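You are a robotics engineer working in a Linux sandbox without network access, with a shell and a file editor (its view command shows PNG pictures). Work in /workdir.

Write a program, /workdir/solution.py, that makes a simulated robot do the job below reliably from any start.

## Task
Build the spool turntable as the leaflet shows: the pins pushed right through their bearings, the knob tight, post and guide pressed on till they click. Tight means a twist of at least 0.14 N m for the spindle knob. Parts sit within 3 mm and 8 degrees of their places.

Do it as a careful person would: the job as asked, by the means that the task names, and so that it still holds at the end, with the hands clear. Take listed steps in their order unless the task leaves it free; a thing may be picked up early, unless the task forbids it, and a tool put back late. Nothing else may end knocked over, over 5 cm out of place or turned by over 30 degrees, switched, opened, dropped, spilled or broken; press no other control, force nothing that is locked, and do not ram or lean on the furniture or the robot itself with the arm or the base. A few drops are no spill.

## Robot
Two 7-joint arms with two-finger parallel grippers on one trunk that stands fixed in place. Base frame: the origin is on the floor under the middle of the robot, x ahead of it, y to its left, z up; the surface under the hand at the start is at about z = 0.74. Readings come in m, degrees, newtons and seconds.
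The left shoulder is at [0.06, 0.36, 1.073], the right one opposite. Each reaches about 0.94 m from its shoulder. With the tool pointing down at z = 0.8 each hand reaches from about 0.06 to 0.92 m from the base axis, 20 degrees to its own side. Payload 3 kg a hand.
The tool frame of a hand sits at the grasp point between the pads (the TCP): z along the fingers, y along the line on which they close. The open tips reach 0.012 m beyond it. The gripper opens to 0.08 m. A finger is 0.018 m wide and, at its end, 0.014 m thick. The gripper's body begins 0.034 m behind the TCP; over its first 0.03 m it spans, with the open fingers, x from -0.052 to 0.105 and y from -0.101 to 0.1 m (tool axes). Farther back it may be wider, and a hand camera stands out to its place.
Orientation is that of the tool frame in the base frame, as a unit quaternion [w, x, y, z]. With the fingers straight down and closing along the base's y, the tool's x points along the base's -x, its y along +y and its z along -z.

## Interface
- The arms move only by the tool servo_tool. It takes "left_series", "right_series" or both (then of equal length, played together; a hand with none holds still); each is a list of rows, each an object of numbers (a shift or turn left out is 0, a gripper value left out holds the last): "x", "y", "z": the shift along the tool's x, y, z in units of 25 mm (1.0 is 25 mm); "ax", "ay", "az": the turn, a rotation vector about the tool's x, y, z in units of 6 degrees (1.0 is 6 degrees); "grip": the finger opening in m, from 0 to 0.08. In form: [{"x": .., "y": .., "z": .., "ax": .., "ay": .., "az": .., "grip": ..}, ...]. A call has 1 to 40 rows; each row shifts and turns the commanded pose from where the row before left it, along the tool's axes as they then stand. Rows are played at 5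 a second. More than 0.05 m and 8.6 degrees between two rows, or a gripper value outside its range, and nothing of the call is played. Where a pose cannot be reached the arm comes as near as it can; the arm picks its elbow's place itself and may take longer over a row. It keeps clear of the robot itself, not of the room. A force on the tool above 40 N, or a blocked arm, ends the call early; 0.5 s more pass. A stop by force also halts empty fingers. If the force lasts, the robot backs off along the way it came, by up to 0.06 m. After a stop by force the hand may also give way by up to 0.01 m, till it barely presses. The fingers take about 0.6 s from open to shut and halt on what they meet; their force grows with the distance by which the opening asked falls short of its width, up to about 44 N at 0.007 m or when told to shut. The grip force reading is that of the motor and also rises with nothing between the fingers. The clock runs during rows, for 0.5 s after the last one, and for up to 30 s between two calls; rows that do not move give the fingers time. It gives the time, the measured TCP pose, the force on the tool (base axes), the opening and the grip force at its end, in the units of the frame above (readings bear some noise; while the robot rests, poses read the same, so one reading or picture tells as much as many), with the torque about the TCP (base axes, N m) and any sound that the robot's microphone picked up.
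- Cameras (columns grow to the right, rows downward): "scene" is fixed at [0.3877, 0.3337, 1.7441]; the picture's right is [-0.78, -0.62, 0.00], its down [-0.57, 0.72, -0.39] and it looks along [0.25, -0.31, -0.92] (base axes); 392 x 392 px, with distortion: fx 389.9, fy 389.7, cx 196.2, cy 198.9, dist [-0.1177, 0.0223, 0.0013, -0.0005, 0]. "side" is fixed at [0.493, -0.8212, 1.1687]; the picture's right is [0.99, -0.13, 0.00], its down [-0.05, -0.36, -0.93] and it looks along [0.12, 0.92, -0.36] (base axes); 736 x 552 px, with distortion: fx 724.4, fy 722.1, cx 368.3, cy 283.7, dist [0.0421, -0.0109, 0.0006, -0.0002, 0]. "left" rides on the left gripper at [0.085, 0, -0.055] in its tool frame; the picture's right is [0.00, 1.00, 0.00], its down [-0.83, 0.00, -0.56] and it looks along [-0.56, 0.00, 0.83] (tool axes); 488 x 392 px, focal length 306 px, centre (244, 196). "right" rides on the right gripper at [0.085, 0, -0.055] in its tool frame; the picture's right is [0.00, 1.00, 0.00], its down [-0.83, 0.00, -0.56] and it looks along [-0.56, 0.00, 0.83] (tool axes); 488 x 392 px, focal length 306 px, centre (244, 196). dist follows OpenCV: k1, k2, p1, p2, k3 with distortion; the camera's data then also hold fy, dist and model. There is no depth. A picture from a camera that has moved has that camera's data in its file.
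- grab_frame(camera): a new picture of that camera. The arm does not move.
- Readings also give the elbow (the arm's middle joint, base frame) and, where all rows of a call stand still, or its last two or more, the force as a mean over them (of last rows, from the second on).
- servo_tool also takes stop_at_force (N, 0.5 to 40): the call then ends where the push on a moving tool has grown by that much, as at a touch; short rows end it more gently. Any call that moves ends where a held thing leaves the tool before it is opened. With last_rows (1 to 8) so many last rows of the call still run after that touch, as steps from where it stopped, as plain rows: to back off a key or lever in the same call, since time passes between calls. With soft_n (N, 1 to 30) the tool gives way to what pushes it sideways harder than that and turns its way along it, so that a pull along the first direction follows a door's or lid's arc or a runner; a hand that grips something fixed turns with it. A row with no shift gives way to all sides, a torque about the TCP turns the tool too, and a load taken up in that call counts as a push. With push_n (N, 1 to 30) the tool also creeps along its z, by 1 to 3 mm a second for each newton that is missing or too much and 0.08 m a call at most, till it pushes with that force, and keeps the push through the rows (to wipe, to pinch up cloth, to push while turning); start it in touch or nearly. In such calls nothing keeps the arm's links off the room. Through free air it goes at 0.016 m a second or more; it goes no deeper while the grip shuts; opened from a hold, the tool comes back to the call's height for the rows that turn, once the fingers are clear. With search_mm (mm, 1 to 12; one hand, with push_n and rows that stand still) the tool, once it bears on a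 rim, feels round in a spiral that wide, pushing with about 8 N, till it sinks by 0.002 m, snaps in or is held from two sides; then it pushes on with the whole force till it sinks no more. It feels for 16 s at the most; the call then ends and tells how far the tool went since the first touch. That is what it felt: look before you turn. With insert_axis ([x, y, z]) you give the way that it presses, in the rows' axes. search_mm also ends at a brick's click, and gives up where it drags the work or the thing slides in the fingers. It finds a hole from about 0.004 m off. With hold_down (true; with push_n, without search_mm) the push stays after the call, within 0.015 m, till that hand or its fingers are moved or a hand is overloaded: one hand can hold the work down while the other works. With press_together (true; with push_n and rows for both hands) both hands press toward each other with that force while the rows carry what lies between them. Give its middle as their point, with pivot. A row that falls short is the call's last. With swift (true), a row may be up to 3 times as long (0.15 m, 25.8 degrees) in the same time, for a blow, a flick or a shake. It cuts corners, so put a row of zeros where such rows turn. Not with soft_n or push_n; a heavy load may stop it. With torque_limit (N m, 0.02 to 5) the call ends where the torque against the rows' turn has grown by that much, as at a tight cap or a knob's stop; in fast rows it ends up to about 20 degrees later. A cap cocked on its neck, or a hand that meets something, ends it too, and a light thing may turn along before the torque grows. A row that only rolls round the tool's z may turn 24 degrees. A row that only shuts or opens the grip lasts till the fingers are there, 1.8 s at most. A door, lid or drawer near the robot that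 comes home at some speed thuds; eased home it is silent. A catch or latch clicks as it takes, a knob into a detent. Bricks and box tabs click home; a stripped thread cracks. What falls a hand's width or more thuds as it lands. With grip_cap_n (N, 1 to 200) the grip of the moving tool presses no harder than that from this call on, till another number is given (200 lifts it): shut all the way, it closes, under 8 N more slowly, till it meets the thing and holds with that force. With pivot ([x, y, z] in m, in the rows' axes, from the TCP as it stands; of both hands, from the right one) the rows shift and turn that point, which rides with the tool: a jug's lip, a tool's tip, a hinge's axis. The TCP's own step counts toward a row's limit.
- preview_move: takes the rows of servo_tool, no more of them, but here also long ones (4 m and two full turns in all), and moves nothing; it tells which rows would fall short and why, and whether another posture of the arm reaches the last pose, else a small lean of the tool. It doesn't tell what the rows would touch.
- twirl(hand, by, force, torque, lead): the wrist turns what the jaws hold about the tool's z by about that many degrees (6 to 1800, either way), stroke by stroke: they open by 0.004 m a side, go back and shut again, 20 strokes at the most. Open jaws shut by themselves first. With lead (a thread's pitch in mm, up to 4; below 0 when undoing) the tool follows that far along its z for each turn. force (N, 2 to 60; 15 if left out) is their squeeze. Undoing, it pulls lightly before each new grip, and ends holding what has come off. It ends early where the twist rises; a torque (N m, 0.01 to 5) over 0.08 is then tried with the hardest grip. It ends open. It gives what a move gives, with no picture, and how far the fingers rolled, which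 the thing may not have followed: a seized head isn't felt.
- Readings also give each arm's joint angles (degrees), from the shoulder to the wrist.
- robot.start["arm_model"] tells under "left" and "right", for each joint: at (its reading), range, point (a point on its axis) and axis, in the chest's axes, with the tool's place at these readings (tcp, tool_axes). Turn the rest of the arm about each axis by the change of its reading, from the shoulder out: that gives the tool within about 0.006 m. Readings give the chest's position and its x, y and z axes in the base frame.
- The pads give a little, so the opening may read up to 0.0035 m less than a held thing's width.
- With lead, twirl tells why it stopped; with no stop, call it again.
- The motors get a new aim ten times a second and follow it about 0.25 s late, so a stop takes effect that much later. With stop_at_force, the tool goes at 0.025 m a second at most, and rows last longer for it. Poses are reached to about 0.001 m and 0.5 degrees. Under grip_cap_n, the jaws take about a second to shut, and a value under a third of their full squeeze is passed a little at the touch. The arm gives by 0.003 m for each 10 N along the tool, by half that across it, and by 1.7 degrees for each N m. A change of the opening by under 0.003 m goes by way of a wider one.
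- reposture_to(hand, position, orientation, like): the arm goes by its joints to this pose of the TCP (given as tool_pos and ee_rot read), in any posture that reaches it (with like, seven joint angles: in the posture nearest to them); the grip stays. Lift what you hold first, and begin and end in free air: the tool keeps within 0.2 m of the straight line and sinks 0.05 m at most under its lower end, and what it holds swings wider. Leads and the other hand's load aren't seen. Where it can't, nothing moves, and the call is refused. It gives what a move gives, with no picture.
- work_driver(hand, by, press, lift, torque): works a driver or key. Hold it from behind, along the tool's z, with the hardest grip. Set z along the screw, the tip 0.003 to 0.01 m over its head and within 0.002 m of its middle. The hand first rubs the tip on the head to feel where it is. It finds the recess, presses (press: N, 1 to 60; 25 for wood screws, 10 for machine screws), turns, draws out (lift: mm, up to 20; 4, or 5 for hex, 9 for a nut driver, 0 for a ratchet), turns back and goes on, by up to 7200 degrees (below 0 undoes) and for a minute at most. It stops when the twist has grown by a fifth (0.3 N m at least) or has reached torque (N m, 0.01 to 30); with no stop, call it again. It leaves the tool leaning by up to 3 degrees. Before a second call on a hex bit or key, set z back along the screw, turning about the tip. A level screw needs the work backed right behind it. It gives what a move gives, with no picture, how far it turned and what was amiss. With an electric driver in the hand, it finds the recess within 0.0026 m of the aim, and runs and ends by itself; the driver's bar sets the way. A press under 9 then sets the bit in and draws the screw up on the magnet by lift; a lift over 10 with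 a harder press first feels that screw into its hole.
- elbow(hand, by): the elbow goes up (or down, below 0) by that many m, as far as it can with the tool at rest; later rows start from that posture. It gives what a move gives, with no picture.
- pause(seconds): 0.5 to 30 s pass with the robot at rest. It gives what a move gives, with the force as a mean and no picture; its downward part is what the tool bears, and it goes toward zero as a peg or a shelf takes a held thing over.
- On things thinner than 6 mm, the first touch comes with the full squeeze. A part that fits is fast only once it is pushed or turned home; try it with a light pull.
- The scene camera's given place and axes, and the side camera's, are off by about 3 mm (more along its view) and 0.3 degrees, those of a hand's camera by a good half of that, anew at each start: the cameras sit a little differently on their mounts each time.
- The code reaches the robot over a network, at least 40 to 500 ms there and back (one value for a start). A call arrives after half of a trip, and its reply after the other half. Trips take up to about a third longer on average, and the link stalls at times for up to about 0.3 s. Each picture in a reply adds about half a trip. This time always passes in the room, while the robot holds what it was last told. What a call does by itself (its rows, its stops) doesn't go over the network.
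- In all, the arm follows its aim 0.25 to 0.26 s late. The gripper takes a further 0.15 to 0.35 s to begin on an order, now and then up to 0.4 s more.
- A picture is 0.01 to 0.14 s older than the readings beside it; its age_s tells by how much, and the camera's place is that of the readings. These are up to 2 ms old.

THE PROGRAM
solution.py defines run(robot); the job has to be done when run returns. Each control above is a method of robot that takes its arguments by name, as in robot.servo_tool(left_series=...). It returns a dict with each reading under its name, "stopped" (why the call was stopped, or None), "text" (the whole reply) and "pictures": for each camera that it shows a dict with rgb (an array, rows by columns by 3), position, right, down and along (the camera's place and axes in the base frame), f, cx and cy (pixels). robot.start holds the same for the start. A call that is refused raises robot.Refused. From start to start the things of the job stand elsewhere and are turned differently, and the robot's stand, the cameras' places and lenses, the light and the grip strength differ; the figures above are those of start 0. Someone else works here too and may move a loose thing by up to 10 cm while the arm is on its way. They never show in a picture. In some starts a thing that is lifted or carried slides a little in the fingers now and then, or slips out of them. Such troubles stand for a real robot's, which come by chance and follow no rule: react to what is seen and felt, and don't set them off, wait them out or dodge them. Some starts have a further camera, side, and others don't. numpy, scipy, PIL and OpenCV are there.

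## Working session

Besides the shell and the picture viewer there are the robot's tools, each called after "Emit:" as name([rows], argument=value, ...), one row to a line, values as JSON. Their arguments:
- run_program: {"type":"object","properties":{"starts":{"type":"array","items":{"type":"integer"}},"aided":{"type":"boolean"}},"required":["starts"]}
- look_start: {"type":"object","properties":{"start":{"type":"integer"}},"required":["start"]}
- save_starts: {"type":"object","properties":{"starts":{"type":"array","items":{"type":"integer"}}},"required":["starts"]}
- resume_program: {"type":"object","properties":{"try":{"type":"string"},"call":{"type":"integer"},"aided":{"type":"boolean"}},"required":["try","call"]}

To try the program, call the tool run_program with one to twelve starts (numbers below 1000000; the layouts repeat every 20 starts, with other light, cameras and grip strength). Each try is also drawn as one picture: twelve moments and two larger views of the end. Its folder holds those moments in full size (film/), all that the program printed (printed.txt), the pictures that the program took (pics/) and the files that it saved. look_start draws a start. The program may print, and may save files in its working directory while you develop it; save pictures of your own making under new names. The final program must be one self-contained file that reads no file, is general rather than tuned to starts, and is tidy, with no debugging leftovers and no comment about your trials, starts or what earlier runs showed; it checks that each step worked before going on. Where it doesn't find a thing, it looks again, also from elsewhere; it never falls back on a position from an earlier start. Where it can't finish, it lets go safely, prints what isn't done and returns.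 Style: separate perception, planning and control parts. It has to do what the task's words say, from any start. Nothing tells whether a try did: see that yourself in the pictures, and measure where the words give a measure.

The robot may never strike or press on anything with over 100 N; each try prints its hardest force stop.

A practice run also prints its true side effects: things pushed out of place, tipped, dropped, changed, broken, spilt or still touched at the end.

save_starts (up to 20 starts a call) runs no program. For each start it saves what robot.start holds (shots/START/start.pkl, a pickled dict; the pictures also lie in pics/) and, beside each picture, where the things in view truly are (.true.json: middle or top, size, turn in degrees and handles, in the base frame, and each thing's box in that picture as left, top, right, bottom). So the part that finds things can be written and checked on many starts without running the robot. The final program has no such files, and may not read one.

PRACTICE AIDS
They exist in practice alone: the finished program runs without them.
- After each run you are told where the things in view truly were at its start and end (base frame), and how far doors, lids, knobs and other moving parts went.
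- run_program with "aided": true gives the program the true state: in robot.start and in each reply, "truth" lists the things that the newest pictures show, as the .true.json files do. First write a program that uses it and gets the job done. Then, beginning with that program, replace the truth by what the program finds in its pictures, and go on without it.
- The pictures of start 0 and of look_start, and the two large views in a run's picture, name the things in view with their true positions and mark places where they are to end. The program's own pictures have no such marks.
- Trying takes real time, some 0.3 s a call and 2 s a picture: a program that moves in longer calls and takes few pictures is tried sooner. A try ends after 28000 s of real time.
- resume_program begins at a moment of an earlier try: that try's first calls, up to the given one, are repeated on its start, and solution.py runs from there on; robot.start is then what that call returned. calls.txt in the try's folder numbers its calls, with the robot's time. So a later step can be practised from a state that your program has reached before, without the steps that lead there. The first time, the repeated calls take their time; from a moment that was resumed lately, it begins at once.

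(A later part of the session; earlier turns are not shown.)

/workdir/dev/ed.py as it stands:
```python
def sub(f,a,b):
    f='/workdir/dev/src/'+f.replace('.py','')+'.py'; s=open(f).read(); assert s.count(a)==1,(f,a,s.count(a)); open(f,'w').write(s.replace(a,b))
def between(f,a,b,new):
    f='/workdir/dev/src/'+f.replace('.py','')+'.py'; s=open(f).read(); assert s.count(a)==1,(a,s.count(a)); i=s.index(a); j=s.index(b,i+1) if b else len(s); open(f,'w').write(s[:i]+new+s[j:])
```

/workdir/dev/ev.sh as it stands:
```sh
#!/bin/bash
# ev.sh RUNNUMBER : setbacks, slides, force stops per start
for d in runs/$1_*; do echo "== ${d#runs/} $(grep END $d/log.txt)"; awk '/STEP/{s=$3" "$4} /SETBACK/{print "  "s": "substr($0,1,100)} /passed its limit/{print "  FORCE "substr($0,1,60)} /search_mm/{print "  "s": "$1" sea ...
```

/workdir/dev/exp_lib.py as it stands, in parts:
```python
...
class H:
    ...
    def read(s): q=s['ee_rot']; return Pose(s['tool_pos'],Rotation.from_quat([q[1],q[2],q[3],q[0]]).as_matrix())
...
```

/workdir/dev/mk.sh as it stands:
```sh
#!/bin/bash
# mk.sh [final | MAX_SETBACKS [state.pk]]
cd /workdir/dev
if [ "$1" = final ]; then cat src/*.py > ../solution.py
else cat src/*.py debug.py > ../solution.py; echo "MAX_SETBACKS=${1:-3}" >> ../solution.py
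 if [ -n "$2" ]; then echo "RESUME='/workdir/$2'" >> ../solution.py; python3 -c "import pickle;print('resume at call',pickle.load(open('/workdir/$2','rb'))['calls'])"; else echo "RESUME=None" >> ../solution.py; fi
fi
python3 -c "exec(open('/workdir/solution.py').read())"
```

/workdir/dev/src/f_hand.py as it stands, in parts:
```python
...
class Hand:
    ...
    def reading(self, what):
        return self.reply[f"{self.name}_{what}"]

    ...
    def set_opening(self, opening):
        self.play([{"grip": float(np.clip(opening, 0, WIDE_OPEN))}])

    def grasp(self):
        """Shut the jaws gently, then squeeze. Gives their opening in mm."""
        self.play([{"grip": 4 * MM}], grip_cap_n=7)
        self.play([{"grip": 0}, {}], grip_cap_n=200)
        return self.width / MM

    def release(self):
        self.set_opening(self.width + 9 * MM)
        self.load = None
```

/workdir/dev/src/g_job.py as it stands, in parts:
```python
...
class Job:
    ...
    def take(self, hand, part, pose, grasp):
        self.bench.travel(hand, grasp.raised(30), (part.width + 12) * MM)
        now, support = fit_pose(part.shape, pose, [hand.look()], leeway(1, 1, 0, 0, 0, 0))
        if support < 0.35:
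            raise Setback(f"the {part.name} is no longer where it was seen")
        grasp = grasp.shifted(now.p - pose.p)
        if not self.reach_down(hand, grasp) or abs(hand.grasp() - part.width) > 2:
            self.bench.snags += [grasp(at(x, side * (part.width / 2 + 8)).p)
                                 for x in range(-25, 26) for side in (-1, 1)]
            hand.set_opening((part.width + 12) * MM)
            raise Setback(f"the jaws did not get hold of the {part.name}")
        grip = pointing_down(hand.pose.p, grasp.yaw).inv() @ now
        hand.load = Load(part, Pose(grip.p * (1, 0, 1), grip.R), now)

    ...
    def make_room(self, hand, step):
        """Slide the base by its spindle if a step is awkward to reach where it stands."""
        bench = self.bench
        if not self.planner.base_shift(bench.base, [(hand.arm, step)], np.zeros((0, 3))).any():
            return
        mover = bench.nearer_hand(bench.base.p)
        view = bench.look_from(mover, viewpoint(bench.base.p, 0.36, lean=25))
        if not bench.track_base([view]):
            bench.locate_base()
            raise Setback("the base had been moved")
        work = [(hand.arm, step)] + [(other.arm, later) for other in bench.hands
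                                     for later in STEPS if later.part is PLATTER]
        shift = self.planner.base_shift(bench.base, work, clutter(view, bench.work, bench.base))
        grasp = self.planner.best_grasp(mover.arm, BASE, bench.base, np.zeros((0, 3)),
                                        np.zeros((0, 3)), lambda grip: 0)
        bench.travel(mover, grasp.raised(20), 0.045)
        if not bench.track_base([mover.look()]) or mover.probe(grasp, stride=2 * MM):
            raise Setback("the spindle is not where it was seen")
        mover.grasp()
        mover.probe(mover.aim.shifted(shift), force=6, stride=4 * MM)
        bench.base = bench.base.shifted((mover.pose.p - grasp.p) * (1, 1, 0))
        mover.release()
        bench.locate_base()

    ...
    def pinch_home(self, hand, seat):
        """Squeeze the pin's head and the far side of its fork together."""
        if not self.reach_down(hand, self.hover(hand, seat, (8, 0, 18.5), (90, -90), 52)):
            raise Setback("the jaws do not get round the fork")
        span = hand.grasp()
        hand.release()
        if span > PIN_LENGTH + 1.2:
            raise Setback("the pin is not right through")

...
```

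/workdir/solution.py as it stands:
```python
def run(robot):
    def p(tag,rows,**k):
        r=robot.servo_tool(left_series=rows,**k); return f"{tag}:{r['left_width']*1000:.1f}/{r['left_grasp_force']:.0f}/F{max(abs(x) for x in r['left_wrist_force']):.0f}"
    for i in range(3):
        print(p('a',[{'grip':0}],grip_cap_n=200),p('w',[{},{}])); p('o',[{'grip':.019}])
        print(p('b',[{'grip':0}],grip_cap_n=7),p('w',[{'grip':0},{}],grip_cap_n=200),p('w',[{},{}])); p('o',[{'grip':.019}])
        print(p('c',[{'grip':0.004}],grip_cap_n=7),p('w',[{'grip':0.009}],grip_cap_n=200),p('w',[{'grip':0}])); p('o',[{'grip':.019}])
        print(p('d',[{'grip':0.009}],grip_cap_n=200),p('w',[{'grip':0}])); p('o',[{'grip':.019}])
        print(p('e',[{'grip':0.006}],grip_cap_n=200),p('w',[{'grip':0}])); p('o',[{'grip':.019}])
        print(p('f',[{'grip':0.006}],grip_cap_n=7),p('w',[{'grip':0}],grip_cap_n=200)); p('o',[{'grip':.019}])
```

Emit:
resume_program(try="022_start4", call=45)

```text
start 4: the program ran to its end; ended at 190 s after 60 calls; force stops 0; side effects: none; picture: runs/025_start4/film.png
truly, at the start (base frame, m): turntable base middle [0.536, 0.199, 0.772], turned -4.0 degrees; ball bearing middle [0.649, 0.555, 0.757], turned 0.0 degrees; axle pin middle [0.559, 0.554, 0.753], turned -180.0 degrees; ball bearing middle [0.649, 0.5, 0.757], turned 0.0 degrees; axle pin middle [0.559, 0.499, 0.753], turned -180.0 degrees; ball bearing middle [0.649, 0.445, 0.757], turned 0.0 degrees; axle pin middle [0.559, 0.444, 0.753], turned -180.0 degrees; spool platter middle [0.604, -0.035, 0.756], turned -103.0 degrees; ball bearing middle [0.612, 0.398, 0.749], turned -36.0 degrees; spool collar middle [0.77, -0.2, 0.747], turned 69.0 degrees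; spindle knob middle [0.559, -0.198, 0.752], turned -83.0 degrees; guide post middle [0.651, 0.36, 0.777], turned -90.0 degrees; filament guide middle [0.579, 0.354, 0.762], turned 77.0 degrees; bearing tray middle [0.591, 0.454, 0.748], turned -90.0 degrees; platter tray middle [0.594, -0.079, 0.746], turned -103.0 degrees; turntable leaflet middle [0.895, 0.207, 0.873], turned -98.0 degrees
truly, at the end (base frame, m): turntable base middle [0.536, 0.199, 0.772], turned -4.0 degrees; ball bearing middle [0.649, 0.555, 0.757], turned 0.0 degrees; axle pin middle [0.559, 0.554, 0.753], turned -180.0 degrees; ball bearing middle [0.649, 0.5, 0.757], turned 0.0 degrees; axle pin middle [0.559, 0.499, 0.753], turned -180.0 degrees; ball bearing middle [0.649, 0.445, 0.757], turned 0.0 degrees; axle pin middle [0.559, 0.444, 0.753], turned -180.0 degrees; spool platter middle [0.604, -0.035, 0.756], turned -103.0 degrees; ball bearing middle [0.612, 0.398, 0.749], turned -36.0 degrees; spool collar middle [0.77, -0.2, 0.747], turned 69.0 degrees; spindle knob middle [0.559, -0.198, 0.752], turned -83.0 degrees; guide post middle [0.651, 0.36, 0.777], turned -90.0 degrees; filament guide middle [0.579, 0.354, 0.762], turned 77.0 degrees; bearing tray middle [0.591, 0.454, 0.748], turned -90.0 degrees; printed pulley middle [0.498, -0.53, 0.753], turned -90.0 degrees; printed cube middle [0.498, -0.62, 0.757], turned -82.0 degrees
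a:6.9/31/F0 w:6.9/32/F1
b:6.7/11/F0 w:6.8/10/F1 w:6.8/10/F0
c:6.8/27/F1 w:9.7/0/F1 w:6.9/31/F1
d:9.4/0/F1 w:6.9/31/F1
e:6.9/4/F0 w:6.9/4/F0
f:6.8/9/F1 w:6.8/31/F0
a:7.2/31/F1 w:7.2/31/F0
b:6.9/11/F1 w:7.0/11/F0 w:7.0/11/F1
c:7.0/28/F1 w:9.7/0/F0 w:6.9/31/F0
d:9.7/0/F0 w:7.1/31/F1
e:7.1/4/F0 w:7.1/4/F0
f:6.8/30/F1 w:6.8/28/F1
a:7.0/31/F0 w:7.0/31/F1
b:6.9/10/F0 w:6.9/10/F1 w:6.9/11/F0
c:6.9/31/F1 w:9.9/0/F1 w:7.0/31/F0
d:9.8/0/F1 w:6.8/31/F1
e:6.8/3/F1 w:6.8/4/F1
f:6.9/10/F0 w:6.9/31/F1
```

```bash
cd /workdir; python3 - <<'E'
exec(open('dev/ed.py').read())
between('f_hand','    def grasp(self):','    def release','''    def grasp(self, width):
        """Shut the jaws on a thing about so wide, without a blow. Gives their opening (mm)."""
        for margin in (2.5, 6):
            self.set_opening((width + margin) * MM)
            self.set_opening(0)
            if self.reading("grasp_force") > 15:
                break
        return self.width / MM

''')
sub('g_job','abs(hand.grasp() - part.width)','abs(hand.grasp(part.width) - part.width)')
sub('g_job','mover.grasp()','mover.grasp(BASE.width)')
sub('g_job','span = hand.grasp()','span = hand.grasp(PIN_LENGTH)')
E
dev/mk.sh 12
```

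```text
(no output)
```

Emit:
run_program(starts=[40], aided=true)

```text
start 40: the program ran to its end; ended at 816 s after 452 calls; force stops 0; side effects: none; picture: runs/026_start40/film.png
truly, at the start (base frame, m): turntable base middle [0.593, 0.033, 0.772], turned 12.0 degrees; ball bearing middle [0.706, 0.4, 0.757], turned 0.0 degrees; axle pin middle [0.616, 0.4, 0.753], turned -180.0 degrees; ball bearing middle [0.706, 0.345, 0.757], turned 0.0 degrees; axle pin middle [0.616, 0.345, 0.753], turned -180.0 degrees; ball bearing middle [0.706, 0.29, 0.757], turned 0.0 degrees; axle pin middle [0.616, 0.29, 0.753], turned -180.0 degrees; spool platter middle [0.682, -0.244, 0.756], turned -79.0 degrees; ball bearing middle [0.672, 0.246, 0.749], turned 132.0 degrees; spool collar middle [0.802, -0.148, 0.747], turned 106.0 degrees; spindle knob middle [0.512, -0.15, 0.746], turned -130.0 degrees; guide post middle [0.708, 0.205, 0.777], turned -90.0 degrees; filament guide middle [0.585, 0.177, 0.762], turned -4.0 degrees; bearing tray middle [0.648, 0.3, 0.748], turned -90.0 degrees; platter tray middle [0.69, -0.289, 0.746], turned -79.0 degrees
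truly, at the end (base frame, m): turntable base middle [0.592, 0.037, 0.772], turned 18.0 degrees; ball bearing middle [0.574, 0.079, 0.761], turned -12.0 degrees; axle pin middle [0.576, 0.086, 0.762], turned -12.0 degrees; ball bearing middle [0.514, 0.012, 0.761], turned -72.0 degrees; axle pin middle [0.507, 0.01, 0.762], turned -72.0 degrees; ball bearing middle [0.602, -0.007, 0.761], turned 48.0 degrees; axle pin middle [0.608, -0.012, 0.762], turned -132.0 degrees; spool platter middle [0.563, 0.028, 0.782], turned -101.0 degrees; ball bearing middle [0.563, 0.028, 0.79], turned -158.0 degrees; spool collar middle [0.564, 0.028, 0.784], turned 129.0 degrees; spindle knob middle [0.563, 0.028, 0.801], turned 101.0 degrees; guide post middle [0.679, 0.065, 0.78], turned -147.0 degrees; filament guide middle [0.679, 0.065, 0.815], turned 18.0 degrees; printed pulley middle [0.548, -0.68, 0.753], turned -90.0 degrees; printed cube middle [0.548, -0.77, 0.757], turned -82.0 degrees; green wiping cloth middle [0.606, 0.732, 0.763], its own corners [[0.566, 0.837, 0.742], [0.571, 0.75, 0.741], [0.67, 0.653, 0.741], [0.578, 0.778, 0.764]], 18% lying open
The turntable is built.
```

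```bash
cd /workdir; dev/ev.sh 026; ls runs/026_start40 | grep -v "^[0-9]"; grep "pinch" runs/026_start40/log.txt | cut -c1-170 | head
```

```text
== 026_start40 452 END done 12
  bearing 2: 77 search
  bearing 3: 105 search
  bearing in: 264 slid  d [-0.   0.   2.3] [-0.   1.5  0. ] 0.86
  bearing in: 272 search
calls.txt
film
film.png
log.txt
pics
printed.txt
solution.py
state0.pk
state1.pk
state10.pk
state11.pk
state2.pk
state3.pk
state4.pk
state5.pk
state6.pk
state7.pk
state8.pk
state9.pk
```

Emit:
run_program(starts=[41,42,43,46,47,48,49,50,51,52,54,55], aided=true)

```text
start 41: the program ran to its end; ended at 1044 s after 517 calls; force stops 1, the hardest at 40 N; side effects: none; picture: runs/027_start41/film.png
truly, at the start (base frame, m): turntable base middle [0.572, -0.044, 0.772], turned -89.0 degrees; ball bearing middle [0.556, 0.35, 0.757], turned 0.0 degrees; axle pin middle [0.466, 0.35, 0.753], turned -180.0 degrees; ball bearing middle [0.556, 0.295, 0.757], turned 0.0 degrees; axle pin middle [0.466, 0.295, 0.753], turned -180.0 degrees; ball bearing middle [0.556, 0.24, 0.757], turned 0.0 degrees; axle pin middle [0.466, 0.24, 0.753], turned -180.0 degrees; spool platter middle [0.484, -0.273, 0.756], turned 170.0 degrees; ball bearing middle [0.51, 0.2, 0.749], turned -90.0 degrees; spool collar middle [0.496, -0.432, 0.753], turned 118.0 degrees; spindle knob middle [0.408, -0.399, 0.752], turned -96.0 degrees; guide post middle [0.558, 0.155, 0.777], turned -90.0 degrees; filament guide middle [0.346, 0.124, 0.756], turned -9.0 degrees; bearing tray middle [0.498, 0.25, 0.748], turned -90.0 degrees; platter tray middle [0.499, -0.326, 0.746], turned -97.0 degrees; turntable leaflet middle [0.796, -0.063, 0.873], turned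 -84.0 degrees
truly, at the end (base frame, m): turntable base middle [0.554, -0.038, 0.772], turned -84.0 degrees; ball bearing middle [0.546, 0.044, 0.761], turned 6.0 degrees; axle pin middle [0.545, 0.051, 0.762], turned -174.0 degrees; ball bearing middle [0.509, -0.039, 0.761], turned -54.0 degrees; axle pin middle [0.503, -0.043, 0.762], turned -54.0 degrees; ball bearing middle [0.599, -0.029, 0.761], turned -114.0 degrees; axle pin middle [0.606, -0.032, 0.762], turned -114.0 degrees; spool platter middle [0.551, -0.008, 0.782], turned 100.0 degrees; ball bearing middle [0.551, -0.008, 0.79], turned -131.0 degrees; spool collar middle [0.551, -0.008, 0.784], turned 93.0 degrees; spindle knob middle [0.551, -0.008, 0.801], turned 133.0 degrees; guide post middle [0.564, -0.129, 0.78], turned -114.0 degrees; filament guide middle [0.564, -0.129, 0.815], turned 96.0 degrees; printed pulley middle [0.398, -0.73, 0.753], turned -90.0 degrees; cable clip packet middle [0.498, -0.725, 0.753], turned -86.0 degrees; platter tray middle [0.499, -0.326, 0.746], turned -97.0 degrees
guide clicked onto the post: stopped in row 8 (left hand): the held thing left the tool; the commanded pose is now the measured one.
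The turntable is built.

start 42: the program ran to its end; ended at 810 s after 471 calls; force stops 0; side effects: none; picture: runs/027_start42/film.png
truly, at the start (base frame, m): turntable base middle [0.6, 0.124, 0.772], turned -92.0 degrees; ball bearing middle [0.655, 0.501, 0.757], turned -6.0 degrees; axle pin middle [0.565, 0.51, 0.753], turned 174.0 degrees; ball bearing middle [0.649, 0.446, 0.757], turned -6.0 degrees; axle pin middle [0.56, 0.456, 0.753], turned 174.0 degrees; ball bearing middle [0.643, 0.392, 0.757], turned -6.0 degrees; axle pin middle [0.554, 0.401, 0.753], turned 174.0 degrees; spool platter middle [0.618, -0.118, 0.756], turned -87.0 degrees; ball bearing middle [0.583, 0.339, 0.749], turned 84.0 degrees; spool collar middle [0.586, -0.404, 0.747], turned -50.0 degrees; spindle knob middle [0.459, -0.063, 0.746], turned -69.0 degrees; guide post middle [0.636, 0.307, 0.777], turned -96.0 degrees; filament guide middle [0.492, 0.181, 0.756], turned -132.0 degrees; platter tray middle [0.62, -0.163, 0.746], turned -87.0 degrees; bearing tray middle [0.586, 0.408, 0.748], turned -96.0 degrees
truly, at the end (base frame, m): turntable base middle [0.602, 0.12, 0.772], turned -86.0 degrees; ball bearing middle [0.557, 0.121, 0.761], turned -56.0 degrees; axle pin middle [0.551, 0.117, 0.762], turned -56.0 degrees; ball bearing middle [0.596, 0.202, 0.761], turned 4.0 degrees; axle pin middle [0.596, 0.209, 0.762], turned -176.0 degrees; ball bearing middle [0.647, 0.128, 0.761], turned 64.0 degrees; axle pin middle [0.654, 0.125, 0.762], turned 64.0 degrees; spool platter middle [0.6, 0.15, 0.782], turned 35.0 degrees; ball bearing middle [0.6, 0.15, 0.79], turned 56.0 degrees; spool collar middle [0.6, 0.15, 0.784],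 turned 29.0 degrees; spindle knob middle [0.6, 0.15, 0.801], turned -4.0 degrees; guide post middle [0.609, 0.028, 0.78], turned -123.0 degrees; filament guide middle [0.609, 0.028, 0.815], turned -86.0 degrees; printed pulley middle [0.498, -0.58, 0.753], turned -90.0 degrees; printed cube middle [0.498, -0.67, 0.757], turned -82.0 degrees; cable clip packet middle [0.598, -0.575, 0.753], turned -86.0 degrees
The turntable is built.

start 43: the program ran to its end; ended at 878 s after 483 calls; force stops 0; side effects: none; picture: runs/027_start43/film.png
truly, at the start (base frame, m): turntable base middle [0.535, 0.011, 0.772], turned 30.0 degrees; ball bearing middle [0.539, 0.399, 0.757], turned -6.0 degrees; axle pin middle [0.449, 0.407, 0.753], turned 174.0 degrees; ball bearing middle [0.533, 0.344, 0.757], turned -6.0 degrees; axle pin middle [0.444, 0.353, 0.753], turned 174.0 degrees; ball bearing middle [0.528, 0.289, 0.757], turned -6.0 degrees; axle pin middle [0.438, 0.298, 0.753], turned 174.0 degrees; spool platter middle [0.498, -0.235, 0.756], turned -90.0 degrees; ball bearing middle [0.478, 0.254, 0.749], turned -96.0 degrees; spool collar middle [0.508, -0.394, 0.753], turned 178.0 degrees; spindle knob middle [0.363, -0.287, 0.746], turned 21.0 degrees; guide post middle [0.521, 0.204, 0.777], turned -96.0 degrees; filament guide middle [0.426, 0.179, 0.762], turned 160.0 degrees; bearing tray middle [0.471, 0.305, 0.748], turned -96.0 degrees; platter tray middle [0.498, -0.28, 0.746], turned -90.0 degrees; turntable leaflet middle [0.835, 0.098, 0.873], turned -85.0 degrees
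truly, at the end (base frame, m): turntable base middle [0.528, 0.012, 0.772], turned 36.0 degrees; ball bearing middle [0.552, -0.027, 0.761], turned -114.0 degrees; axle pin middle [0.559, -0.03, 0.762], turned 66.0 degrees; ball bearing middle [0.499, 0.046, 0.761], turned -174.0 degrees; axle pin middle [0.456, -0.04, 0.762], turned -54.0 degrees; ball bearing middle [0.462, -0.036, 0.761], turned -54.0 degrees; axle pin middle [0.498, 0.054, 0.762], turned -174.0 degrees; spool platter middle [0.504, -0.006, 0.782], turned -88.0 degrees; ball bearing middle [0.504, -0.006, 0.79], turned -16.0 degrees; spool collar middle [0.504, -0.005, 0.784], turned 138.0 degrees; spindle knob middle [0.504, -0.006, 0.801], turned -153.0 degrees; guide post middle [0.603, 0.066, 0.78], turned -136.0 degrees; filament guide middle [0.603, 0.066, 0.815], turned -144.0 degrees; printed pulley middle [0.398, -0.68, 0.753], turned -90.0 degrees; cable clip packet middle [0.498, -0.675, 0.753], turned -86.0 degrees; green wiping cloth middle [0.456, 0.732, 0.763], its own corners [[0.416, 0.837, 0.742], [0.421, 0.75, 0.741], [0.52, 0.653, 0.741], [0.428, 0.778, 0.764]], 18% lying open
The turntable is built.

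start 46: the program ran to its end; ended at 981 s after 500 calls; force stops 0; side effects: none; picture: runs/027_start46/film.png
truly, at the start (base frame, m): turntable base middle [0.385, -0.006, 0.772], turned 93.0 degrees; ball bearing middle [0.499, 0.405, 0.757], turned 2.0 degrees; axle pin middle [0.409, 0.402, 0.753], turned -178.0 degrees; ball bearing middle [0.501, 0.35, 0.757], turned 2.0 degrees; axle pin middle [0.411, 0.347, 0.753], turned -178.0 degrees; ball bearing middle [0.503, 0.295, 0.757], turned 2.0 degrees; axle pin middle [0.413, 0.292, 0.753], turned -178.0 degrees; spool platter middle [0.448, -0.235, 0.756], turned -90.0 degrees; ball bearing middle [0.442, 0.227, 0.749], turned -165.0 degrees; spool collar middle [0.38, -0.451, 0.747], turned 140.0 degrees; spindle knob middle [0.49, -0.362, 0.752], turned -155.0 degrees; guide post middle [0.507, 0.21, 0.777], turned -88.0 degrees; filament guide middle [0.427, 0.171, 0.762], turned 16.0 degrees; bearing tray middle [0.444, 0.303, 0.748], turned -88.0 degrees; turntable leaflet middle [0.731, -0.049, 0.873], turned -83.0 degrees; platter tray middle [0.448, -0.28, 0.746], turned -90.0 degrees
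truly, at the end (base frame, m): turntable base middle [0.385, -0.002, 0.772], turned 101.0 degrees; ball bearing middle [0.341, -0.014, 0.761], turned 71.0 degrees; axle pin middle [0.334, -0.012, 0.762], turned 71.0 degrees; ball bearing middle [0.429, 0.002, 0.761], turned 131.0 degrees; axle pin middle [0.435, 0.008, 0.762], turned 131.0 degrees; ball bearing middle [0.4, -0.083, 0.761], turned 11.0 degrees; axle pin middle [0.402, -0.089, 0.762], turned 11.0 degrees; spool platter middle [0.39, -0.032, 0.782], turned -139.0 degrees; ball bearing middle [0.39, -0.032, 0.79], turned 148.0 degrees; spool collar middle [0.39, -0.032, 0.784], turned 93.0 degrees; spindle knob middle [0.39, -0.031, 0.801], turned 48.0 degrees; guide post middle [0.367, 0.088, 0.78], turned -139.0 degrees; filament guide middle [0.367, 0.088, 0.815], turned 101.0 degrees; printed pulley middle [0.348, -0.68, 0.753], turned -90.0 degrees; cable clip packet middle [0.448, -0.675, 0.753], turned -86.0 degrees; green wiping cloth middle [0.406, 0.732, 0.763], its own corners [[0.366, 0.837, 0.742], [0.371, 0.749, 0.741], [0.47, 0.653, 0.741], [0.378, 0.778, 0.764]], 18% lying open
bearing in the hub: the flat bearing is no longer where it was seen.
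collar over the hub: the jaws did not get hold of the collar.
The turntable is built.

start 47: the program ran to its end; ended at 891 s after 499 calls; force stops 0; side effects: none; picture: runs/027_start47/film.png
truly, at the start (base frame, m): turntable base middle [0.603, -0.024, 0.772], turned -93.0 degrees; ball bearing middle [0.606, 0.35, 0.757], turned 0.0 degrees; axle pin middle [0.516, 0.35, 0.753], turned -180.0 degrees; ball bearing middle [0.606, 0.295, 0.757], turned 0.0 degrees; axle pin middle [0.516, 0.295, 0.753], turned -180.0 degrees; ball bearing middle [0.606, 0.24, 0.757], turned 0.0 degrees; axle pin middle [0.516, 0.24, 0.753], turned -180.0 degrees; spool platter middle [0.606, -0.283, 0.756], turned -86.0 degrees; ball bearing middle [0.549, 0.188, 0.749], turned -22.0 degrees; spool collar middle [0.626, -0.434, 0.753], turned 148.0 degrees; spindle knob middle [0.4, -0.452, 0.746], turned 13.0 degrees; guide post middle [0.608, 0.155, 0.777], turned -90.0 degrees; filament guide middle [0.443, -0.04, 0.756], turned -72.0 degrees; turntable leaflet middle [0.857, -0.141, 0.873], turned -87.0 degrees; bearing tray middle [0.548, 0.25, 0.748], turned -90.0 degrees; platter tray middle [0.609, -0.328, 0.746], turned -86.0 degrees
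truly, at the end (base frame, m): turntable base middle [0.61, -0.029, 0.772], turned -86.0 degrees; ball bearing middle [0.604, 0.053, 0.761], turned -176.0 degrees; axle pin middle [0.603, 0.061, 0.762], turned -176.0 degrees; ball bearing middle [0.655, -0.022, 0.761], turned -116.0 degrees; axle pin middle [0.661, -0.025, 0.762], turned -116.0 degrees; ball bearing middle [0.565, -0.028, 0.761], turned -56.0 degrees; axle pin middle [0.559, -0.032, 0.762], turned 124.0 degrees; spool platter middle [0.608, 0.001, 0.782], turned -87.0 degrees; ball bearing middle [0.608, 0.001, 0.79], turned 39.0 degrees; spool collar middle [0.608, 0.002, 0.784], turned 90.0 degrees; spindle knob middle [0.608, 0.001, 0.801], turned 175.0 degrees; guide post middle [0.617, -0.121, 0.78], turned -116.0 degrees; filament guide middle [0.617, -0.121, 0.815], turned -86.0 degrees; green wiping cloth middle [0.506, 0.682, 0.763], its own corners [[0.466, 0.787, 0.742], [0.471, 0.7, 0.741], [0.57, 0.603, 0.741], [0.478, 0.728, 0.764]], 18% lying open; printed pulley middle [0.448, -0.73, 0.753], turned -90.0 degrees; cable clip packet middle [0.548, -0.725, 0.753], turned -86.0 degrees
knob tight on the spindle: the knob is no longer where it was seen.
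The turntable is built.

start 48: the program ran to its end; ended at 790 s after 445 calls; force stops 0; side effects: none; picture: runs/027_start48/film.png
truly, at the start (base frame, m): turntable base middle [0.458, 0.105, 0.772], turned 92.0 degrees; ball bearing middle [0.614, 0.486, 0.757], turned -1.0 degrees; axle pin middle [0.524, 0.488, 0.753], turned 179.0 degrees; ball bearing middle [0.613, 0.431, 0.757], turned -1.0 degrees; axle pin middle [0.523, 0.433, 0.753], turned 179.0 degrees; ball bearing middle [0.611, 0.376, 0.757], turned -1.0 degrees; axle pin middle [0.521, 0.378, 0.753], turned 179.0 degrees; spool platter middle [0.548, -0.135, 0.756], turned -90.0 degrees; ball bearing middle [0.564, 0.337, 0.749], turned -91.0 degrees; spool collar middle [0.571, -0.287, 0.753], turned 25.0 degrees; spindle knob middle [0.544, -0.385, 0.746], turned -173.0 degrees; guide post middle [0.611, 0.291, 0.777], turned -91.0 degrees; filament guide middle [0.428, 0.286, 0.756], turned -146.0 degrees; bearing tray middle [0.553, 0.387, 0.748], turned -91.0 degrees; platter tray middle [0.548, -0.18, 0.746], turned -90.0 degrees
truly, at the end (base frame, m): turntable base middle [0.45, 0.102, 0.772], turned 105.0 degrees; ball bearing middle [0.472, 0.022, 0.761], turned 15.0 degrees; axle pin middle [0.474, 0.015, 0.762], turned -165.0 degrees; ball bearing middle [0.408, 0.086, 0.761], turned 75.0 degrees; axle pin middle [0.401, 0.088, 0.762], turned 75.0 degrees; ball bearing middle [0.495, 0.109, 0.761], turned -45.0 degrees; axle pin middle [0.5, 0.115, 0.762], turned -45.0 degrees; spool platter middle [0.458, 0.072, 0.782], turned -74.0 degrees; ball bearing middle [0.458, 0.073, 0.79], turned -2.0 degrees; spool collar middle [0.458, 0.073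, 0.784], turned -34.0 degrees; spindle knob middle [0.458, 0.073, 0.801], turned 96.0 degrees; guide post middle [0.426, 0.191, 0.78], turned -138.0 degrees; filament guide middle [0.426, 0.191, 0.815], turned -75.0 degrees; printed pulley middle [0.448, -0.58, 0.753], turned -90.0 degrees; printed cube middle [0.448, -0.67, 0.757], turned -82.0 degrees; cable clip packet middle [0.548, -0.575, 0.753], turned -86.0 degrees
The turntable is built.

start 49: the program ran to its end; ended at 857 s after 480 calls; force stops 0; side effects: none; picture: runs/027_start49/film.png
truly, at the start (base frame, m): turntable base middle [0.578, 0.06, 0.772], turned -90.0 degrees; ball bearing middle [0.615, 0.455, 0.757], turned -2.0 degrees; axle pin middle [0.525, 0.458, 0.753], turned 178.0 degrees; ball bearing middle [0.613, 0.4, 0.757], turned -2.0 degrees; axle pin middle [0.523, 0.403, 0.753], turned 178.0 degrees; ball bearing middle [0.611, 0.345, 0.757], turned -2.0 degrees; axle pin middle [0.521, 0.348, 0.753], turned 178.0 degrees; spool platter middle [0.54, -0.173, 0.756], turned -87.0 degrees; ball bearing middle [0.563, 0.307, 0.749], turned -92.0 degrees; spool collar middle [0.528, -0.312, 0.753], turned 70.0 degrees; spindle knob middle [0.498, -0.427, 0.746], turned 179.0 degrees; guide post middle [0.609, 0.26, 0.777], turned -92.0 degrees; filament guide middle [0.505, 0.195, 0.756], turned 113.0 degrees; bearing tray middle [0.553, 0.357, 0.748], turned -92.0 degrees; platter tray middle [0.542, -0.218, 0.746], turned -87.0 degrees; turntable leaflet middle [0.82, 0.165, 0.873], turned -98.0 degrees
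truly, at the end (base frame, m): turntable base middle [0.566, 0.063, 0.772], turned -82.0 degrees; ball bearing middle [0.521, 0.06, 0.761], turned -52.0 degrees; axle pin middle [0.553, 0.151, 0.762], turned -172.0 degrees; ball bearing middle [0.61, 0.073, 0.761], turned 68.0 degrees; axle pin middle [0.617, 0.07, 0.762], turned 68.0 degrees; ball bearing middle [0.554, 0.143, 0.761], turned -172.0 degrees; axle pin middle [0.515, 0.055, 0.762], turned -52.0 degrees; spool platter middle [0.562, 0.092, 0.782], turned -80.0 degrees; ball bearing middle [0.562, 0.092, 0.79], turned -131.0 degrees; spool collar middle [0.562, 0.092, 0.784], turned 68.0 degrees; spindle knob middle [0.562, 0.092, 0.801], turned 75.0 degrees; guide post middle [0.58, -0.028, 0.78], turned -114.0 degrees; filament guide middle [0.58, -0.028, 0.815], turned 98.0 degrees; printed pulley middle [0.448, -0.63, 0.753], turned -90.0 degrees; printed cube middle [0.448, -0.72, 0.757], turned -82.0 degrees; cable clip packet middle [0.548, -0.625, 0.753], turned -86.0 degrees
The turntable is built.

start 50: the program ran to its end; ended at 1510 s after 639 calls; force stops 0; side effects: none; picture: runs/027_start50/film.png
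truly, at the start (base frame, m): turntable base middle [0.697, -0.007, 0.772], turned -91.0 degrees; ball bearing middle [0.699, 0.394, 0.757], turned 2.0 degrees; axle pin middle [0.609, 0.391, 0.753], turned -178.0 degrees; ball bearing middle [0.701, 0.339, 0.757], turned 2.0 degrees; axle pin middle [0.611, 0.336, 0.753], turned -178.0 degrees; ball bearing middle [0.704, 0.284, 0.757], turned 2.0 degrees; axle pin middle [0.614, 0.281, 0.753], turned -178.0 degrees; spool platter middle [0.626, -0.244, 0.756], turned -85.0 degrees; ball bearing middle [0.652, 0.223, 0.749], turned 44.0 degrees; spool collar middle [0.807, -0.367, 0.747], turned -5.0 degrees; spindle knob middle [0.52, -0.088, 0.746], turned -119.0 degrees; guide post middle [0.709, 0.2, 0.777], turned -88.0 degrees; filament guide middle [0.554, 0.035, 0.756], turned -31.0 degrees; platter tray middle [0.63, -0.289, 0.746], turned -85.0 degrees; bearing tray middle [0.645, 0.292, 0.748], turned -88.0 degrees
truly, at the end (base frame, m): turntable base middle [0.697, -0.003, 0.772], turned -91.0 degrees; ball bearing middle [0.742, 0.0, 0.761], turned 59.0 degrees; axle pin middle [0.61, 0.389, 0.753], turned -178.0 degrees; ball bearing middle [0.705, 0.355, 0.749], turned -79.0 degrees; axle pin middle [0.612, 0.334, 0.753], turned -178.0 degrees; ball bearing middle [0.699, 0.079, 0.761], turned -179.0 degrees; axle pin middle [0.614, 0.279, 0.753], turned -178.0 degrees; spool platter middle [0.626, -0.244, 0.756], turned -85.0 degrees; ball bearing middle [0.652, 0.222, 0.749], turned 44.0 degrees; spool collar middle [0.807, -0.367, 0.747], turned -5.0 degrees; spindle knob middle [0.52, -0.088, 0.746], turned -119.0 degrees; guide post middle [0.708, 0.196, 0.777], turned -89.0 degrees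; filament guide middle [0.554, 0.035, 0.756], turned -31.0 degrees; printed pulley middle [0.548, -0.68, 0.753], turned -90.0 degrees; printed cube middle [0.548, -0.77, 0.757], turned -82.0 degrees; green wiping cloth middle [0.606, 0.732, 0.763], its own corners [[0.566, 0.837, 0.742], [0.571, 0.75, 0.741], [0.67, 0.653, 0.741], [0.578, 0.778, 0.764]], 18% lying open
bearing 3 in its fork: stopped in row 8 (left hand): the held thing left the tool; the commanded pose is now the measured one.
bearing 3 in its fork: the jaws did not get hold of the upright bearing.
bearing 3 in its fork: the jaws did not get hold of the upright bearing.
bearing 3 in its fork: the jaws did not get hold of the upright bearing.
bearing 3 in its fork: the jaws did not get hold of the upright bearing.
bearing 3 in its fork: the jaws did not get hold of the upright bearing.
bearing 3 in its fork: the jaws did not get hold of the upright bearing.
bearing 3 in its fork: the jaws did not get hold of the upright bearing.
bearing 3 in its fork: the jaws did not get hold of the upright bearing.
bearing 3 in its fork: the jaws did not get hold of the upright bearing.
Stopped: bearing 3 in its fork failed 10 times.
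Not done: bearing 3 in its fork, pin 1 through its bearing, pin 2 through its bearing, pin 3 through its bearing, platter on the spindle, bearing in the hub, collar over the hub, knob tight on the spindle, post clicked into its socket, guide clicked onto the post.

start 51: the program ran to its end; ended at 953 s after 505 calls; force stops 1, the hardest at 40 N; side effects: none; picture: runs/027_start51/film.png
truly, at the start (base frame, m): turntable base middle [0.487, 0.156, 0.772], turned -139.0 degrees; ball bearing middle [0.607, 0.55, 0.757], turned 0.0 degrees; axle pin middle [0.517, 0.55, 0.753], turned -180.0 degrees; ball bearing middle [0.607, 0.495, 0.757], turned 0.0 degrees; axle pin middle [0.517, 0.495, 0.753], turned -180.0 degrees; ball bearing middle [0.607, 0.44, 0.757], turned 0.0 degrees; axle pin middle [0.517, 0.44, 0.753], turned -180.0 degrees; spool platter middle [0.548, -0.085, 0.756], turned -90.0 degrees; ball bearing middle [0.56, 0.4, 0.749], turned -90.0 degrees; spool collar middle [0.504, -0.341, 0.747], turned 71.0 degrees; spindle knob middle [0.463, -0.21, 0.752], turned 115.0 degrees; guide post middle [0.608, 0.355, 0.777], turned -90.0 degrees; filament guide middle [0.462, 0.354, 0.762], turned 134.0 degrees; bearing tray middle [0.548, 0.45, 0.748], turned -90.0 degrees; platter tray middle [0.548, -0.13, 0.746], turned -90.0 degrees; turntable leaflet middle [0.858, 0.175, 0.873], turned -109.0 degrees
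truly, at the end (base frame, m): turntable base middle [0.492, 0.167, 0.772], turned -133.0 degrees; ball bearing middle [0.547, 0.227, 0.761], turned -43.0 degrees; axle pin middle [0.454, 0.202, 0.762], turned -103.0 degrees; ball bearing middle [0.461, 0.2, 0.761], turned -103.0 degrees; axle pin middle [0.552, 0.233, 0.762], turned 137.0 degrees; ball bearing middle [0.527, 0.14, 0.761], turned -163.0 degrees; axle pin middle [0.53, 0.132, 0.762], turned 17.0 degrees; spool platter middle [0.512, 0.189, 0.782], turned -132.0 degrees; ball bearing middle [0.512, 0.189, 0.79], turned -13.0 degrees; spool collar middle [0.513, 0.189, 0.784], turned 144.0 degrees; spindle knob middle [0.512, 0.189, 0.801], turned 178.0 degrees; guide post middle [0.429, 0.099, 0.78], turned -118.0 degrees; filament guide middle [0.429, 0.099, 0.815], turned 47.0 degrees; printed pulley middle [0.448, -0.53, 0.753], turned -90.0 degrees; printed cube middle [0.448, -0.62, 0.757], turned -82.0 degrees; cable clip packet middle [0.548, -0.525, 0.753], turned -86.0 degrees
truly, parts that move: white carton left top flap turns from 90 (shut) to 0 (open) degrees: 0 at the start, 0 to 0 on the way, 0 at the end
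The turntable is built.

start 52: the program ran to its end; ended at 831 s after 458 calls; force stops 0; side effects: none; picture: runs/027_start52/film.png
truly, at the start (base frame, m): turntable base middle [0.619, -0.003, 0.772], turned -177.0 degrees; ball bearing middle [0.691, 0.374, 0.757], turned 5.0 degrees; axle pin middle [0.601, 0.366, 0.753], turned -175.0 degrees; ball bearing middle [0.696, 0.319, 0.757], turned 5.0 degrees; axle pin middle [0.606, 0.311, 0.753], turned -175.0 degrees; ball bearing middle [0.701, 0.264, 0.757], turned 5.0 degrees; axle pin middle [0.611, 0.256, 0.753], turned -175.0 degrees; spool platter middle [0.67, -0.23, 0.756], turned -153.0 degrees; ball bearing middle [0.658, 0.22, 0.749], turned -85.0 degrees; spool collar middle [0.582, -0.504, 0.747], turned -8.0 degrees; spindle knob middle [0.499, -0.387, 0.746], turned 2.0 degrees; guide post middle [0.71, 0.18, 0.777], turned -85.0 degrees; filament guide middle [0.569, 0.197, 0.762], turned 47.0 degrees; platter tray middle [0.648, -0.28, 0.746], turned -90.0 degrees; bearing tray middle [0.642, 0.269, 0.748], turned -85.0 degrees; turntable leaflet middle [0.985, -0.036, 0.873], turned -78.0 degrees
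truly, at the end (base frame, m): turntable base middle [0.614, 0.006, 0.772], turned -179.0 degrees; ball bearing middle [0.618, 0.051, 0.761], turned 31.0 degrees; axle pin middle [0.704, 0.007, 0.762], turned -89.0 degrees; ball bearing middle [0.696, 0.007, 0.761], turned 91.0 degrees; axle pin middle [0.615, -0.045, 0.762], turned 151.0 degrees; ball bearing middle [0.618, -0.039, 0.761], turned 151.0 degrees; axle pin middle [0.614, 0.057, 0.762], turned 31.0 degrees; spool platter middle [0.644, 0.006, 0.782], turned 178.0 degrees; ball bearing middle [0.644, 0.006, 0.79], turned -113.0 degrees; spool collar middle [0.644, 0.006, 0.784], turned -15.0 degrees; spindle knob middle [0.644, 0.006, 0.801], turned -143.0 degrees; guide post middle [0.522, 0.005, 0.78], turned -130.0 degrees; filament guide middle [0.522, 0.005, 0.815], turned 1.0 degrees; printed pulley middle [0.548, -0.68, 0.753], turned -90.0 degrees; printed cube middle [0.548, -0.77, 0.757], turned -82.0 degrees; green wiping cloth middle [0.606, 0.732, 0.763], its own corners [[0.567, 0.837, 0.742], [0.571, 0.749, 0.741], [0.671, 0.653, 0.741], [0.578, 0.778, 0.764]], 18% lying open
The turntable is built.

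start 54: the program ran to its end; ended at 1141 s after 557 calls; force stops 0; side effects: none; picture: runs/027_start54/film.png
truly, at the start (base frame, m): turntable base middle [0.624, 0.047, 0.772], turned 180.0 degrees; ball bearing middle [0.59, 0.395, 0.757], turned -5.0 degrees; axle pin middle [0.5, 0.402, 0.753], turned 175.0 degrees; ball bearing middle [0.585, 0.34, 0.757], turned -5.0 degrees; axle pin middle [0.495, 0.348, 0.753], turned 175.0 degrees; ball bearing middle [0.58, 0.285, 0.757], turned -5.0 degrees; axle pin middle [0.491, 0.293, 0.753], turned 175.0 degrees; spool platter middle [0.526, -0.196, 0.756], turned -179.0 degrees; ball bearing middle [0.53, 0.249, 0.749], turned -95.0 degrees; spool collar middle [0.589, -0.366, 0.753], turned -91.0 degrees; spindle knob middle [0.619, -0.47, 0.746], turned -124.0 degrees; guide post middle [0.574, 0.2, 0.777], turned -95.0 degrees; filament guide middle [0.472, 0.172, 0.762], turned 83.0 degrees; bearing tray middle [0.523, 0.3, 0.748], turned -95.0 degrees; platter tray middle [0.538, -0.25, 0.746], turned -103.0 degrees; turntable leaflet middle [0.889, 0.058, 0.873], turned -80.0 degrees
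truly, at the end (base frame, m): turntable base middle [0.624, 0.045, 0.772], turned -177.0 degrees; ball bearing middle [0.631, 0.0, 0.761], turned -27.0 degrees; axle pin middle [0.628, -0.006, 0.762], turned -27.0 degrees; ball bearing middle [0.626, 0.09, 0.761], turned 33.0 degrees; axle pin middle [0.715, 0.05, 0.762], turned 93.0 degrees; ball bearing middle [0.706, 0.05, 0.761], turned 93.0 degrees; axle pin middle [0.622, 0.096, 0.762], turned -147.0 degrees; spool platter middle [0.655, 0.047, 0.782], turned 123.0 degrees; ball bearing middle [0.654, 0.047, 0.79], turned -14.0 degrees; spool collar middle [0.655, 0.047, 0.784], turned -73.0 degrees; spindle knob middle [0.654, 0.047, 0.801], turned 89.0 degrees; guide post middle [0.532, 0.039, 0.78], turned -122.0 degrees; filament guide middle [0.532, 0.039, 0.815], turned 3.0 degrees; printed pulley middle [0.448, -0.68, 0.753], turned -90.0 degrees; cable clip packet middle [0.548, -0.675, 0.753], turned -86.0 degrees; green wiping cloth middle [0.506, 0.732, 0.763], its own corners [[0.467, 0.837, 0.742], [0.471, 0.749, 0.741], [0.571, 0.653, 0.741], [0.478, 0.778, 0.764]], 18% lying open
collar over the hub: the jaws did not get hold of the collar.
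collar over the hub: the jaws did not get hold of the collar.
collar over the hub: the jaws did not get hold of the collar.
collar over the hub: the jaws did not get hold of the collar.
collar over the hub: the jaws did not get hold of the collar.
The turntable is built.

start 55: the program ran to its end; ended at 1008 s after 462 calls; force stops 0; side effects: none; picture: runs/027_start55/film.png
truly, at the start (base frame, m): turntable base middle [0.518, 0.072, 0.772], turned -94.0 degrees; ball bearing middle [0.548, 0.451, 0.757], turned -5.0 degrees; axle pin middle [0.458, 0.459, 0.753], turned 175.0 degrees; ball bearing middle [0.543, 0.396, 0.757], turned -5.0 degrees; axle pin middle [0.453, 0.405, 0.753], turned 175.0 degrees; ball bearing middle [0.538, 0.341, 0.757], turned -5.0 degrees; axle pin middle [0.448, 0.35, 0.753], turned 175.0 degrees; spool platter middle [0.52, -0.185, 0.756], turned -79.0 degrees; ball bearing middle [0.488, 0.306, 0.749], turned -95.0 degrees; spool collar middle [0.534, -0.446, 0.747], turned 66.0 degrees; spindle knob middle [0.348, -0.188, 0.746], turned 66.0 degrees; guide post middle [0.531, 0.257, 0.777], turned -95.0 degrees; filament guide middle [0.402, 0.283, 0.762], turned -37.0 degrees; bearing tray middle [0.48, 0.357, 0.748], turned -95.0 degrees; platter tray middle [0.528, -0.23, 0.746], turned -79.0 degrees
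truly, at the end (base frame, m): turntable base middle [0.519, 0.073, 0.772], turned -92.0 degrees; ball bearing middle [0.474, 0.078, 0.761], turned 118.0 degrees; axle pin middle [0.522, 0.162, 0.762], turned -2.0 degrees; ball bearing middle [0.564, 0.075, 0.761], turned -122.0 degrees; axle pin middle [0.571, 0.071, 0.762], turned -122.0 degrees; ball bearing middle [0.521, 0.155, 0.761], turned -2.0 degrees; axle pin middle [0.467, 0.074, 0.762], turned 118.0 degrees; spool platter middle [0.52, 0.103, 0.782], turned -89.0 degrees; ball bearing middle [0.52, 0.103, 0.79], turned -2.0 degrees; spool collar middle [0.52, 0.103, 0.784], turned 139.0 degrees; spindle knob middle [0.52, 0.103, 0.801], turned 124.0 degrees; guide post middle [0.516, -0.019, 0.78], turned -128.0 degrees; filament guide middle [0.516, -0.019, 0.815], turned -92.0 degrees; printed pulley middle [0.398, -0.63, 0.753], turned -90.0 degrees; cable clip packet middle [0.498, -0.625, 0.753], turned -86.0 degrees; printed cube middle [0.398, -0.72, 0.757], turned -82.0 degrees
pin 2 through its bearing: the hand met something on the way down.
The turntable is built.
```

```bash
cd /workdir; dev/ev.sh 027 | grep -v "search$\|bearing 3: .*jaws" | cut -c1-130; grep -c "pinch_home" runs/027*/log.txt
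```

```text
== 027_start41 517 END done 12
  FORCE 38   > l set_opening<grasp 1  STOP [557.8 241.3 767.9]|-1 F 
  bearing 1: 41 slid  d [-0.  -0.   2.8] [-0.  0. -0.] 0.85
  platter on: 267 slid  d [0.2 0.  1.9] [ 0.  -0.5  0. ] 0.53
  bearing in: 297 slid  d [-0.   0.   3.1] [-0.   1.3  0. ] 0.88
  guide clicked: 483 SETBACK stopped in row 8 (left hand): the held thing left the tool; the commanded pose is now th
== 027_start42 471 END done 12
== 027_start43 483 END done 12
  bearing in: 289 slid  d [-0.   0.   1.8] [-0.   1.5  0. ] 0.81
== 027_start46 500 END done 12
  bearing in: 264 SETBACK the flat bearing is no longer where it was seen
  collar over: 318 SETBACK the jaws did not get hold of the collar
== 027_start47 499 END done 12
  collar over: 324 slid  d [-0.  -0.   3.1] [ 0.  -0.5  0. ] 0.75
  knob tight: 343 SETBACK the knob is no longer where it was seen
== 027_start48 445 END done 12
  bearing 2: 67 slid  d [-0.   0.   3.1] [-0.  0.  0.] 0.74
  bearing 2: 70 slid  d [-0.  -0.   4.7] [-0.  0. -0.] 0.83
== 027_start49 480 END done 12
  bearing 2: 70 slid  d [ 0.  -0.2  7.8] [ 0. -0. -0.] 0.69
  bearing 3: 111 slid  d [ 0.  -0.2  8.4] [-0. -0. -0.] 0.82
== 027_start50 639 END done 2
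  bearing 3: 98 SETBACK stopped in row 8 (left hand): the held thing left the tool; the commanded pose is now the
  bearing 3: 241 resurvey
  bearing 3: 319 resurvey
  bearing 3: 379 resurvey
  bearing 3: 417 resurvey
  bearing 3: 496 resurvey
  bearing 3: 542 resurvey
  bearing 3: 619 resurvey
== 027_start51 505 END done 12
  FORCE 51   > l bear_down<sink 4 {'push_n': 6, 'search_mm': 3} STOP
== 027_start52 458 END done 12
  bearing 2: 70 slid  d [0.  0.  1.6] [ 0. -0.  0.] 0.93
  platter on: 240 slid  d [0.1 0.  3.1] [-0.   0.4 -0. ] 0.52
== 027_start54 557 END done 12
  collar over: 308 SETBACK the jaws did not get hold of the collar
  collar over: 325 SETBACK the jaws did not get hold of the collar
  collar over: 342 SETBACK the jaws did not get hold of the collar
  collar over: 359 SETBACK the jaws did not get hold of the collar
  collar over: 375 SETBACK the jaws did not get hold of the collar
== 027_start55 462 END done 12
  bearing 3: 103 slid  d [0.  0.1 1.4] [ 0. -0.  0.] 0.93
  pin 2: 165 SETBACK the hand met something on the way down
runs/027_start41/log.txt:0
runs/027_start42/log.txt:0
runs/027_start43/log.txt:0
runs/027_start46/log.txt:0
runs/027_start47/log.txt:0
runs/027_start48/log.txt:0
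runs/027_start49/log.txt:0
runs/027_start50/log.txt:0
runs/027_start51/log.txt:0
runs/027_start52/log.txt:0
runs/027_start54/log.txt:0
runs/027_start55/log.txt:0
```

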